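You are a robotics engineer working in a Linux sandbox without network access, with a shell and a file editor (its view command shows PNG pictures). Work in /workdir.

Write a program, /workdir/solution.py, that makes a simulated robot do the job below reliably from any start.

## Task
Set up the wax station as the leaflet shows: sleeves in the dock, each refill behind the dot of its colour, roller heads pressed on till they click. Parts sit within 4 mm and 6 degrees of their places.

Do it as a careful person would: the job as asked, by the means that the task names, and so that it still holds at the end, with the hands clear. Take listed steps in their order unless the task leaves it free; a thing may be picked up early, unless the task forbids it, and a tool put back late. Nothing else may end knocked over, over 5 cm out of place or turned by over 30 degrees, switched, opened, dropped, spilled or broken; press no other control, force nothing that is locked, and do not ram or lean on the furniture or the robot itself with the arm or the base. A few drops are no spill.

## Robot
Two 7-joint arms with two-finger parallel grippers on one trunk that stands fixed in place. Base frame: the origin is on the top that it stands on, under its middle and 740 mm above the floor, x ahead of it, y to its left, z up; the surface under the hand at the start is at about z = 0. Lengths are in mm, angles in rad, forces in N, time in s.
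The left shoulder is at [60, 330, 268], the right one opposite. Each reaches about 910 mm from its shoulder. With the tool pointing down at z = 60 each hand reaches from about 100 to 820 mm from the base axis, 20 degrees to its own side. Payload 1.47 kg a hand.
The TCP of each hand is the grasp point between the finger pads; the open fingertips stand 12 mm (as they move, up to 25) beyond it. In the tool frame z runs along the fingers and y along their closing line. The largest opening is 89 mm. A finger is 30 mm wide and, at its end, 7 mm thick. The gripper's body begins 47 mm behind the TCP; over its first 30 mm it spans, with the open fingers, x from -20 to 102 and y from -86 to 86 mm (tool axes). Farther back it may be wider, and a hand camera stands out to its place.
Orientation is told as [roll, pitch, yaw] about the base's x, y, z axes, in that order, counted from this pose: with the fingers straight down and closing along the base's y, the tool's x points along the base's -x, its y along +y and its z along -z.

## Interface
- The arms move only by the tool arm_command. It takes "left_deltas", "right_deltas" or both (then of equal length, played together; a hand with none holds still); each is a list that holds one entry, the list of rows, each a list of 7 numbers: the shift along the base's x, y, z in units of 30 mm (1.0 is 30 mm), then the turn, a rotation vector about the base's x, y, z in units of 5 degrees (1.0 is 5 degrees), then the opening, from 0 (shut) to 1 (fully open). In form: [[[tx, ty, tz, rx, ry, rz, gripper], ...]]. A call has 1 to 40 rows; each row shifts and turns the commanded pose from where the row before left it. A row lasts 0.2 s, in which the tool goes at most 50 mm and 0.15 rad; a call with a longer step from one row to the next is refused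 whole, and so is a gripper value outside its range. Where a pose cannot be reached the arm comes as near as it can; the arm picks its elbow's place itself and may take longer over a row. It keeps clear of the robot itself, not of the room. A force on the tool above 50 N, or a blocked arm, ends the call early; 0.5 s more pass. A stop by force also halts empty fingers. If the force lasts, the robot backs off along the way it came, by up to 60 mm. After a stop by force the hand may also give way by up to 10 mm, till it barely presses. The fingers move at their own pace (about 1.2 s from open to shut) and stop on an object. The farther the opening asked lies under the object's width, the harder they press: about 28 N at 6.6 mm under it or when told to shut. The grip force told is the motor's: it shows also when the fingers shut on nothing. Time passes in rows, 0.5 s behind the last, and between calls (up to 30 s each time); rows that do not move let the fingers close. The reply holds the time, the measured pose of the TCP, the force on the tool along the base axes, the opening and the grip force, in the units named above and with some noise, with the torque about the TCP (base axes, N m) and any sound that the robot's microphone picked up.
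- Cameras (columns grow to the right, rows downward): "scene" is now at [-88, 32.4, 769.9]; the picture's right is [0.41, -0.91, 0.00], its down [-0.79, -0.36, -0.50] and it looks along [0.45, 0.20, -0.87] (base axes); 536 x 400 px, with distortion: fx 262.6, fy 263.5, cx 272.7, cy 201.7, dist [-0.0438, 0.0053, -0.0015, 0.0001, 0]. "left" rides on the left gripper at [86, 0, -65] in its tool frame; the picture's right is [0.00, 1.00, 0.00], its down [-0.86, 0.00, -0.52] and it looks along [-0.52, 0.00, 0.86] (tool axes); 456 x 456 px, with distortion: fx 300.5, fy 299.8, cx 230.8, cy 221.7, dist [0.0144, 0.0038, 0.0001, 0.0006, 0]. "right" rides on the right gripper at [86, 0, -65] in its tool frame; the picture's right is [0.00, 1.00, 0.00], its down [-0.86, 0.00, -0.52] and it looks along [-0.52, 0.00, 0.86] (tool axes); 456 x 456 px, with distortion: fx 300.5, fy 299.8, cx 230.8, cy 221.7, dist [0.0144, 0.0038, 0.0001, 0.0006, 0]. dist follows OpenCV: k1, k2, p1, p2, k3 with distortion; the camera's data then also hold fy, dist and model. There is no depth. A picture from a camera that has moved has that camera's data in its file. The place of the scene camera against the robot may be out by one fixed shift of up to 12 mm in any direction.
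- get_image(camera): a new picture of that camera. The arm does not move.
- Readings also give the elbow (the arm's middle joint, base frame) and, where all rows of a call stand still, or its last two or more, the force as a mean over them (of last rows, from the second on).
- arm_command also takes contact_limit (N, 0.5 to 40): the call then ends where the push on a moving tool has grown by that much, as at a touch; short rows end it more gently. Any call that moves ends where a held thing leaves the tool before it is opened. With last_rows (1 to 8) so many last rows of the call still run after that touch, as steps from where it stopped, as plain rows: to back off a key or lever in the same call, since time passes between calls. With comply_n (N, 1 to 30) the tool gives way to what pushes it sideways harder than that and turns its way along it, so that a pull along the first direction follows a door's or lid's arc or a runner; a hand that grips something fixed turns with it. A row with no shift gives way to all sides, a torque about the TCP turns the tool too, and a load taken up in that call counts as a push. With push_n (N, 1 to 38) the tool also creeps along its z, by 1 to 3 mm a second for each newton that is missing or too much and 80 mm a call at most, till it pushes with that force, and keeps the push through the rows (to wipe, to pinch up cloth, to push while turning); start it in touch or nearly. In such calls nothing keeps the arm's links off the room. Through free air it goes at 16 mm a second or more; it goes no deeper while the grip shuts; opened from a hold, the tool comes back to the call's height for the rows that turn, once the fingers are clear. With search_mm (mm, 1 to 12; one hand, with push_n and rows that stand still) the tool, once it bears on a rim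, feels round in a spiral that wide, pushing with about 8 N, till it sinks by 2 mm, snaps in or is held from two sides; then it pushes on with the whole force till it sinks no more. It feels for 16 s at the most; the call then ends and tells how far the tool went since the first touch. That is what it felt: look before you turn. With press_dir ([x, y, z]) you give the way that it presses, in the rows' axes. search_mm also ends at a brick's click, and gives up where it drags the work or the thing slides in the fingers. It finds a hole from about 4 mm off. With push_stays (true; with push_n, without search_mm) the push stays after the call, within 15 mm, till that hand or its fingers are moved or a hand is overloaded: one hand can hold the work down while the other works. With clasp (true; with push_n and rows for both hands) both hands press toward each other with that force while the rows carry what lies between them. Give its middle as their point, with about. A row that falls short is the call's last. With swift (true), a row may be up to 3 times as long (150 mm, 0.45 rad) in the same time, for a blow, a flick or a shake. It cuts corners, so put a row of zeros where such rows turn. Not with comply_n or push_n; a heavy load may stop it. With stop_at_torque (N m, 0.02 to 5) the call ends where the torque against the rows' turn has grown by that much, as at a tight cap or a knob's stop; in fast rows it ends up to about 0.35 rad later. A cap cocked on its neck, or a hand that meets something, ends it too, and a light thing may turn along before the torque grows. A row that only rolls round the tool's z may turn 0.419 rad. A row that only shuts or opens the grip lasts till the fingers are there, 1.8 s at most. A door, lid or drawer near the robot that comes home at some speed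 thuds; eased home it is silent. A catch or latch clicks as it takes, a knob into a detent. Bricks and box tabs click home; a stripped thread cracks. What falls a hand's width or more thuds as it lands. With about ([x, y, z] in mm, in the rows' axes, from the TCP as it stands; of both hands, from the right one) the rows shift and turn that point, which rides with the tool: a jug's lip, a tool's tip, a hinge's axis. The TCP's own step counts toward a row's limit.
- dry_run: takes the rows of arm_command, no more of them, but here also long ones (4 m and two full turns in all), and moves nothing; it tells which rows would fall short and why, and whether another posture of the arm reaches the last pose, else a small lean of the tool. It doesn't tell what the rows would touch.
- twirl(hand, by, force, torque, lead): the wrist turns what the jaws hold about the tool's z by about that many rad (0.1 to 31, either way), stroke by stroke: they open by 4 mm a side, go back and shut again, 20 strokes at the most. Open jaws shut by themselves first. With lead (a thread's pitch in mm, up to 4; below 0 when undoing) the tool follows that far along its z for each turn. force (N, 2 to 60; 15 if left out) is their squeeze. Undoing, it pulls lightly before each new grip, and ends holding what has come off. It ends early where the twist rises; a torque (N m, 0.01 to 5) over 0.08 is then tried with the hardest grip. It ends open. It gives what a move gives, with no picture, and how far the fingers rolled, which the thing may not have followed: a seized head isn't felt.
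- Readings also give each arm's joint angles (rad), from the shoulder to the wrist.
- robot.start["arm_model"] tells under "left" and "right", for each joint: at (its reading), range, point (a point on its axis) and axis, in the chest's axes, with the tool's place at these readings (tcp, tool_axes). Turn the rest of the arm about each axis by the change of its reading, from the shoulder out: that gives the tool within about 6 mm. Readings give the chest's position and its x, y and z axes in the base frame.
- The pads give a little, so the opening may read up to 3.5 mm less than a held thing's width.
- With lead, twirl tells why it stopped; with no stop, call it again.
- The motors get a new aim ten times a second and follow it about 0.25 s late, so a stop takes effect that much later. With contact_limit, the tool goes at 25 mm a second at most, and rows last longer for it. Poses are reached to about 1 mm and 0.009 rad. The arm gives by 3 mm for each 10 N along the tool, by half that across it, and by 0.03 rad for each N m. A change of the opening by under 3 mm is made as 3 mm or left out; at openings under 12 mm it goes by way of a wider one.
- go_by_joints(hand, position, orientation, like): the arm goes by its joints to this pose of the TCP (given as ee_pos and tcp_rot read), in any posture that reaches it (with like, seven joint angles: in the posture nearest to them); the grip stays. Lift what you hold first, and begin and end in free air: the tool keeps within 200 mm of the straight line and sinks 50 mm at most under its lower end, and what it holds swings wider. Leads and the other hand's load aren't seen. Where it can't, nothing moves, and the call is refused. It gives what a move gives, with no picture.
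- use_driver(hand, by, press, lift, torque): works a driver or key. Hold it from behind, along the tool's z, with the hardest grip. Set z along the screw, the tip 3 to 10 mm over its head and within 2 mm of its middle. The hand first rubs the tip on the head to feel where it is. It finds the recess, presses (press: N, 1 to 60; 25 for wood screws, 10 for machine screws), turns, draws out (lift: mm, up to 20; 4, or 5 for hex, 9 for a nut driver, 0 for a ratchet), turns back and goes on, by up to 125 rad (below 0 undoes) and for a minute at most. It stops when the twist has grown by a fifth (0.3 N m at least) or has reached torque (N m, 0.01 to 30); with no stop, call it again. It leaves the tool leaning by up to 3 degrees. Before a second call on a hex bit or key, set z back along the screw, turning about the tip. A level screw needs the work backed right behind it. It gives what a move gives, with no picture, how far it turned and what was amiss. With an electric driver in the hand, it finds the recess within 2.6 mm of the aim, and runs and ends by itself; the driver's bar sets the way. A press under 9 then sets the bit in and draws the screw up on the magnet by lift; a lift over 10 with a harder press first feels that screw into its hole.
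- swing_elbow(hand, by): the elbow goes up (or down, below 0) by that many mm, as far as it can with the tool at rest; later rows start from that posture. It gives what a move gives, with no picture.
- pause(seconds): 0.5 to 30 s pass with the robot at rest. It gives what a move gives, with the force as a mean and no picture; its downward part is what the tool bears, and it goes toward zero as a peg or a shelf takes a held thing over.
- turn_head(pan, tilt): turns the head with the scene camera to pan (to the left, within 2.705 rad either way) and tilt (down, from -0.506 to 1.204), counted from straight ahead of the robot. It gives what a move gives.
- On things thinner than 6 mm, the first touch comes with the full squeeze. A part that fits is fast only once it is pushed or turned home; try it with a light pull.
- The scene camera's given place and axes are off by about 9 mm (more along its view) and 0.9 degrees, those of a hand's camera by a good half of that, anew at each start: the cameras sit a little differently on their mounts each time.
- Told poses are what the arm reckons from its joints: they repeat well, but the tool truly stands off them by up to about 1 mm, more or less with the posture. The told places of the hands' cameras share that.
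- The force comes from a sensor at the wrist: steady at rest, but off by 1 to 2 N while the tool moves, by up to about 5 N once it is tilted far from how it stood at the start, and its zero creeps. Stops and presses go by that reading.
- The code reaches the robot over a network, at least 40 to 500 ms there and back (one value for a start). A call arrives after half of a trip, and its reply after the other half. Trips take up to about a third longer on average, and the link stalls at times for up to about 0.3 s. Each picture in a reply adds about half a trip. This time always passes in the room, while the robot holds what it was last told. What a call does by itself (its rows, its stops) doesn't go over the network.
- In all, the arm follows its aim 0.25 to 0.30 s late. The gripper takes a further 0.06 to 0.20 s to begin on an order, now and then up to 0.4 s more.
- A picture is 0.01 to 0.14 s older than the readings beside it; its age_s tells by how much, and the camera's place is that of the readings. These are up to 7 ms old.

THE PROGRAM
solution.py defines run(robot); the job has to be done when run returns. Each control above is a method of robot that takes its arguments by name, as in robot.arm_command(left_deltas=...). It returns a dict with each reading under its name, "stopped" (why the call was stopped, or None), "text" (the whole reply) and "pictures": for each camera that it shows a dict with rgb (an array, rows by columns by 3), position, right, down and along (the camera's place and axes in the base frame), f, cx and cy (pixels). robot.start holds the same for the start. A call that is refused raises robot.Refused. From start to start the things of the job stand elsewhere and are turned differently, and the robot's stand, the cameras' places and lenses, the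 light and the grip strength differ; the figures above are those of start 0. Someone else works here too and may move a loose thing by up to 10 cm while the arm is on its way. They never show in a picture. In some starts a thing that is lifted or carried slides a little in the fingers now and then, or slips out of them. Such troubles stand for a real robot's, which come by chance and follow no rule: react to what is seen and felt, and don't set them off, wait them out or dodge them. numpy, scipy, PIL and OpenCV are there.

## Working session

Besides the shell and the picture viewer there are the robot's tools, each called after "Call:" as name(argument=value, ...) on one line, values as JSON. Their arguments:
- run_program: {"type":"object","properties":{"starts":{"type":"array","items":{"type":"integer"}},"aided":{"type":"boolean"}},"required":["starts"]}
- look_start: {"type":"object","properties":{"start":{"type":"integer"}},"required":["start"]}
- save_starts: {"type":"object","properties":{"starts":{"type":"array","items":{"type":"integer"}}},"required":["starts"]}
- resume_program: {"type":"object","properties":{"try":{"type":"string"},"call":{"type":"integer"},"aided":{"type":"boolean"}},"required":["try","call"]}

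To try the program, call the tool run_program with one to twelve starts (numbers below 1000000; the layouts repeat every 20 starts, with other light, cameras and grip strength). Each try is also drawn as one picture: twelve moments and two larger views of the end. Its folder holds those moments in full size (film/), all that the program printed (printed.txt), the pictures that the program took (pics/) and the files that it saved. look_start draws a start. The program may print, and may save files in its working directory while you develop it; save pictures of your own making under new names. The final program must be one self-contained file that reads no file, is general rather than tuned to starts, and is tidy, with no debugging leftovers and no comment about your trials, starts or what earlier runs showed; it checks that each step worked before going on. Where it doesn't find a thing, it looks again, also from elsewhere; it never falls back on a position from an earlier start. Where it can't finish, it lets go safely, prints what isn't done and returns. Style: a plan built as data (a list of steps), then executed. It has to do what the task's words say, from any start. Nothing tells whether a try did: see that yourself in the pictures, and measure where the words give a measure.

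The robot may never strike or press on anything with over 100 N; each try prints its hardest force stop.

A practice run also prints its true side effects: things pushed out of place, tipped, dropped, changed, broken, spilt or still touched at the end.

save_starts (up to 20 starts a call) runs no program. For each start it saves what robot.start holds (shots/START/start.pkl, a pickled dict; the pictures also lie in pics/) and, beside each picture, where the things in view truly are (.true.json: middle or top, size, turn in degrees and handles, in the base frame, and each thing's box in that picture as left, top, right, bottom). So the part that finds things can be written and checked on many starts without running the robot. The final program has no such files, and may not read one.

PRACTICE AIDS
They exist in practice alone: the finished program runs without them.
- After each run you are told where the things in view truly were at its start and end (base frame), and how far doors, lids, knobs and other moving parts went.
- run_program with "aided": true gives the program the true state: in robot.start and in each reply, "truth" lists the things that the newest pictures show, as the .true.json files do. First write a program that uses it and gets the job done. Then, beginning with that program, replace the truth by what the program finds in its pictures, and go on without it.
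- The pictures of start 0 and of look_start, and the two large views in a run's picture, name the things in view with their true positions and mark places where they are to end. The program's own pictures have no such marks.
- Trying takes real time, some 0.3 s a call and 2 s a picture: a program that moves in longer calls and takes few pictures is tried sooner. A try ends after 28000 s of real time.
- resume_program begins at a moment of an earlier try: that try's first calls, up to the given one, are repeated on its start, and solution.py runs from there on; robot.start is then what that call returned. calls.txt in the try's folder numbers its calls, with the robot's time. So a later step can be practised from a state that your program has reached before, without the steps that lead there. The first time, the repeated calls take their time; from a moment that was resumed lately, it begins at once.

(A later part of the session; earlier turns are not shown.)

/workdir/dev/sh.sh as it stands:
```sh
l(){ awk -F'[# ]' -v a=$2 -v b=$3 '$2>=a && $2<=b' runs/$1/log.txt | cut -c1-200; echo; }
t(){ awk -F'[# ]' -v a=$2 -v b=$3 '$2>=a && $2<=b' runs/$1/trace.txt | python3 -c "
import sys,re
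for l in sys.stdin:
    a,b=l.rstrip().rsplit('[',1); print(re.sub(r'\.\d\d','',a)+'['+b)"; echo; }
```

Call:
run_program(starts=[114,115,122,119], aided=true)

```text
start 114: the program ran to its end; ended at 963 s after 555 calls; force stops 0; side effects: none; picture: runs/031_start114/film.png
truly, at the start (base frame, mm): wax heater dock middle [347.0, 172.0, 23.0], turned -83.0 degrees; heater sleeve middle [320.0, 558.0, 56.0], turned -90.0 degrees; honey wax refill middle [360.0, -90.0, 66.0], turned -90.0 degrees; heater sleeve middle [314.0, 492.0, 56.0], turned -176.0 degrees; aloe wax refill middle [360.0, -162.0, 66.0], turned -90.0 degrees; heater sleeve middle [320.0, 382.0, 56.0], turned -90.0 degrees; berry wax refill middle [360.0, -18.0, 66.0], turned -90.0 degrees; roller head middle [280.0, -10.0, 21.0], turned -90.0 degrees; roller head middle [280.0, -90.0, 21.0], turned -90.0 degrees; roller head middle [280.0, -170.0, 21.0], turned -90.0 degrees; wax refill board middle [320.0, -90.0, 15.0], turned -90.0 degrees; wax station leaflet middle [560.0, 278.0, 133.0], turned -100.0 degrees
truly, at the end (base frame, mm): wax heater dock middle [347.0, 172.0, 23.0], turned -83.0 degrees; heater sleeve middle [346.0, 251.0, 68.0], turned 97.0 degrees; honey wax refill middle [345.0, 251.0, 88.0], turned -83.0 degrees; heater sleeve middle [355.0, 173.0, 68.0], turned 97.0 degrees; aloe wax refill middle [354.0, 173.0, 88.0], turned -83.0 degrees; heater sleeve middle [363.0, 95.0, 68.0], turned 97.0 degrees; berry wax refill middle [363.0, 96.0, 88.0], turned -83.0 degrees; roller head middle [345.0, 251.0, 153.0], turned -83.0 degrees; roller head middle [354.0, 173.0, 153.0], turned -83.0 degrees; roller head middle [363.0, 96.0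, 153.0], turned -83.0 degrees; heater sleeve board middle [320.0, 470.0, 3.0], turned -90.0 degrees

start 115: the program ran to its end; ended at 1121 s after 632 calls; force stops 0; side effects: none; picture: runs/031_start115/film.png
truly, at the start (base frame, mm): wax heater dock middle [397.0, 179.0, 23.0], turned -92.0 degrees; heater sleeve middle [320.0, 558.0, 56.0], turned -90.0 degrees; honey wax refill middle [360.0, -90.0, 66.0], turned -90.0 degrees; heater sleeve middle [320.0, 470.0, 56.0], turned -90.0 degrees; aloe wax refill middle [360.0, -162.0, 66.0], turned -90.0 degrees; heater sleeve middle [320.0, 382.0, 56.0], turned -90.0 degrees; berry wax refill middle [360.0, -18.0, 66.0], turned -90.0 degrees; roller head middle [280.0, -10.0, 21.0], turned -90.0 degrees; roller head middle [280.0, -90.0, 21.0], turned -90.0 degrees; roller head middle [280.0, -170.0, 21.0], turned -90.0 degrees; wax station leaflet middle [574.0, 197.0, 133.0], turned -89.0 degrees; wax refill board middle [320.0, -90.0, 15.0], turned -90.0 degrees; heater sleeve board middle [320.0, 470.0, 3.0], turned -90.0 degrees
truly, at the end (base frame, mm): wax heater dock middle [397.0, 179.0, 23.0], turned -92.0 degrees; heater sleeve middle [405.0, 180.0, 68.0], turned -92.0 degrees; honey wax refill middle [407.0, 258.0, 88.0], turned -92.0 degrees; heater sleeve middle [407.0, 257.0, 68.0], turned -92.0 degrees; aloe wax refill middle [405.0, 181.0, 88.0], turned -92.0 degrees; heater sleeve middle [403.0, 101.0, 68.0], turned -92.0 degrees; berry wax refill middle [402.0, 102.0, 88.0], turned 88.0 degrees; roller head middle [407.0, 258.0, 153.0], turned -92.0 degrees; roller head middle [405.0, 181.0, 153.0], turned -92.0 degrees; roller head middle [402.0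, 102.0, 153.0], turned -92.0 degrees; heater sleeve board middle [320.0, 470.0, 3.0], turned -90.0 degrees

start 122: the program ran to its end; ended at 2602 s after 1114 calls; force stops 0; side effects: none; picture: runs/031_start122/film.png
truly, at the start (base frame, mm): wax heater dock middle [349.0, 135.0, 23.0], turned -91.0 degrees; heater sleeve middle [308.0, 540.0, 56.0], turned 38.0 degrees; honey wax refill middle [360.0, -140.0, 66.0], turned -90.0 degrees; heater sleeve middle [320.0, 420.0, 56.0], turned -90.0 degrees; aloe wax refill middle [360.0, -212.0, 66.0], turned -90.0 degrees; heater sleeve middle [320.0, 332.0, 56.0], turned -90.0 degrees; berry wax refill middle [360.0, -68.0, 66.0], turned -90.0 degrees; roller head middle [280.0, -60.0, 21.0], turned -90.0 degrees; roller head middle [280.0, -140.0, 21.0], turned -90.0 degrees; roller head middle [298.0, -235.0, 21.0], turned 76.0 degrees; wax station leaflet middle [582.0, 129.0, 133.0], turned -92.0 degrees; wax refill board middle [320.0, -140.0, 15.0], turned -90.0 degrees; heater sleeve board middle [320.0, 420.0, 3.0], turned -90.0 degrees
truly, at the end (base frame, mm): wax heater dock middle [349.0, 135.0, 23.0], turned -91.0 degrees; heater sleeve middle [356.0, 56.0, 68.0], turned -92.0 degrees; honey wax refill middle [360.0, 212.0, 88.0], turned -91.0 degrees; heater sleeve middle [358.0, 134.0, 68.0], turned -92.0 degrees; aloe wax refill middle [357.0, 135.0, 88.0], turned 89.0 degrees; heater sleeve middle [360.0, 212.0, 68.0], turned -91.0 degrees; berry wax refill middle [356.0, 55.0, 88.0], turned -92.0 degrees; roller head middle [360.0, 212.0, 154.0], turned -92.0 degrees; roller head middle [357.0, 135.0, 153.0], turned -91.0 degrees; roller head middle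 [356.0, 55.0, 153.0], turned 89.0 degrees; heater sleeve board middle [320.0, 420.0, 3.0], turned -90.0 degrees

start 119: the program ran to its end; ended at 1738 s after 853 calls; force stops 0; side effects: none; picture: runs/031_start119/film.png
truly, at the start (base frame, mm): wax heater dock middle [330.0, 85.0, 23.0], turned -83.0 degrees; heater sleeve middle [320.0, 458.0, 56.0], turned -90.0 degrees; honey wax refill middle [360.0, -190.0, 66.0], turned -90.0 degrees; heater sleeve middle [320.0, 370.0, 56.0], turned -90.0 degrees; aloe wax refill middle [360.0, -262.0, 66.0], turned -90.0 degrees; heater sleeve middle [300.0, 299.0, 56.0], turned -6.0 degrees; berry wax refill middle [360.0, -118.0, 66.0], turned -90.0 degrees; roller head middle [280.0, -110.0, 21.0], turned -90.0 degrees; roller head middle [280.0, -190.0, 21.0], turned -90.0 degrees; roller head middle [280.0, -270.0, 21.0], turned -90.0 degrees; wax station leaflet middle [527.0, 102.0, 133.0], turned -94.0 degrees; wax refill board middle [320.0, -190.0, 15.0], turned -90.0 degrees; heater sleeve board middle [320.0, 370.0, 3.0], turned -90.0 degrees
truly, at the end (base frame, mm): wax heater dock middle [330.0, 85.0, 23.0], turned -83.0 degrees; heater sleeve middle [337.0, 87.0, 68.0], turned -82.0 degrees; honey wax refill middle [328.0, 164.0, 88.0], turned -83.0 degrees; heater sleeve middle [329.0, 164.0, 68.0], turned -83.0 degrees; aloe wax refill middle [337.0, 87.0, 88.0], turned -82.0 degrees; heater sleeve middle [348.0, 10.0, 68.0], turned -83.0 degrees; berry wax refill middle [348.0, 10.0, 88.0], turned 98.0 degrees; roller head middle [348.0, 10.0, 153.0], turned 97.0 degrees; roller head middle [328.0, 165.0, 153.0], turned -83.0 degrees; roller head middle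 [337.0, 87.0, 153.0], turned -82.0 degrees; heater sleeve board middle [320.0, 370.0, 3.0], turned -90.0 degrees
```

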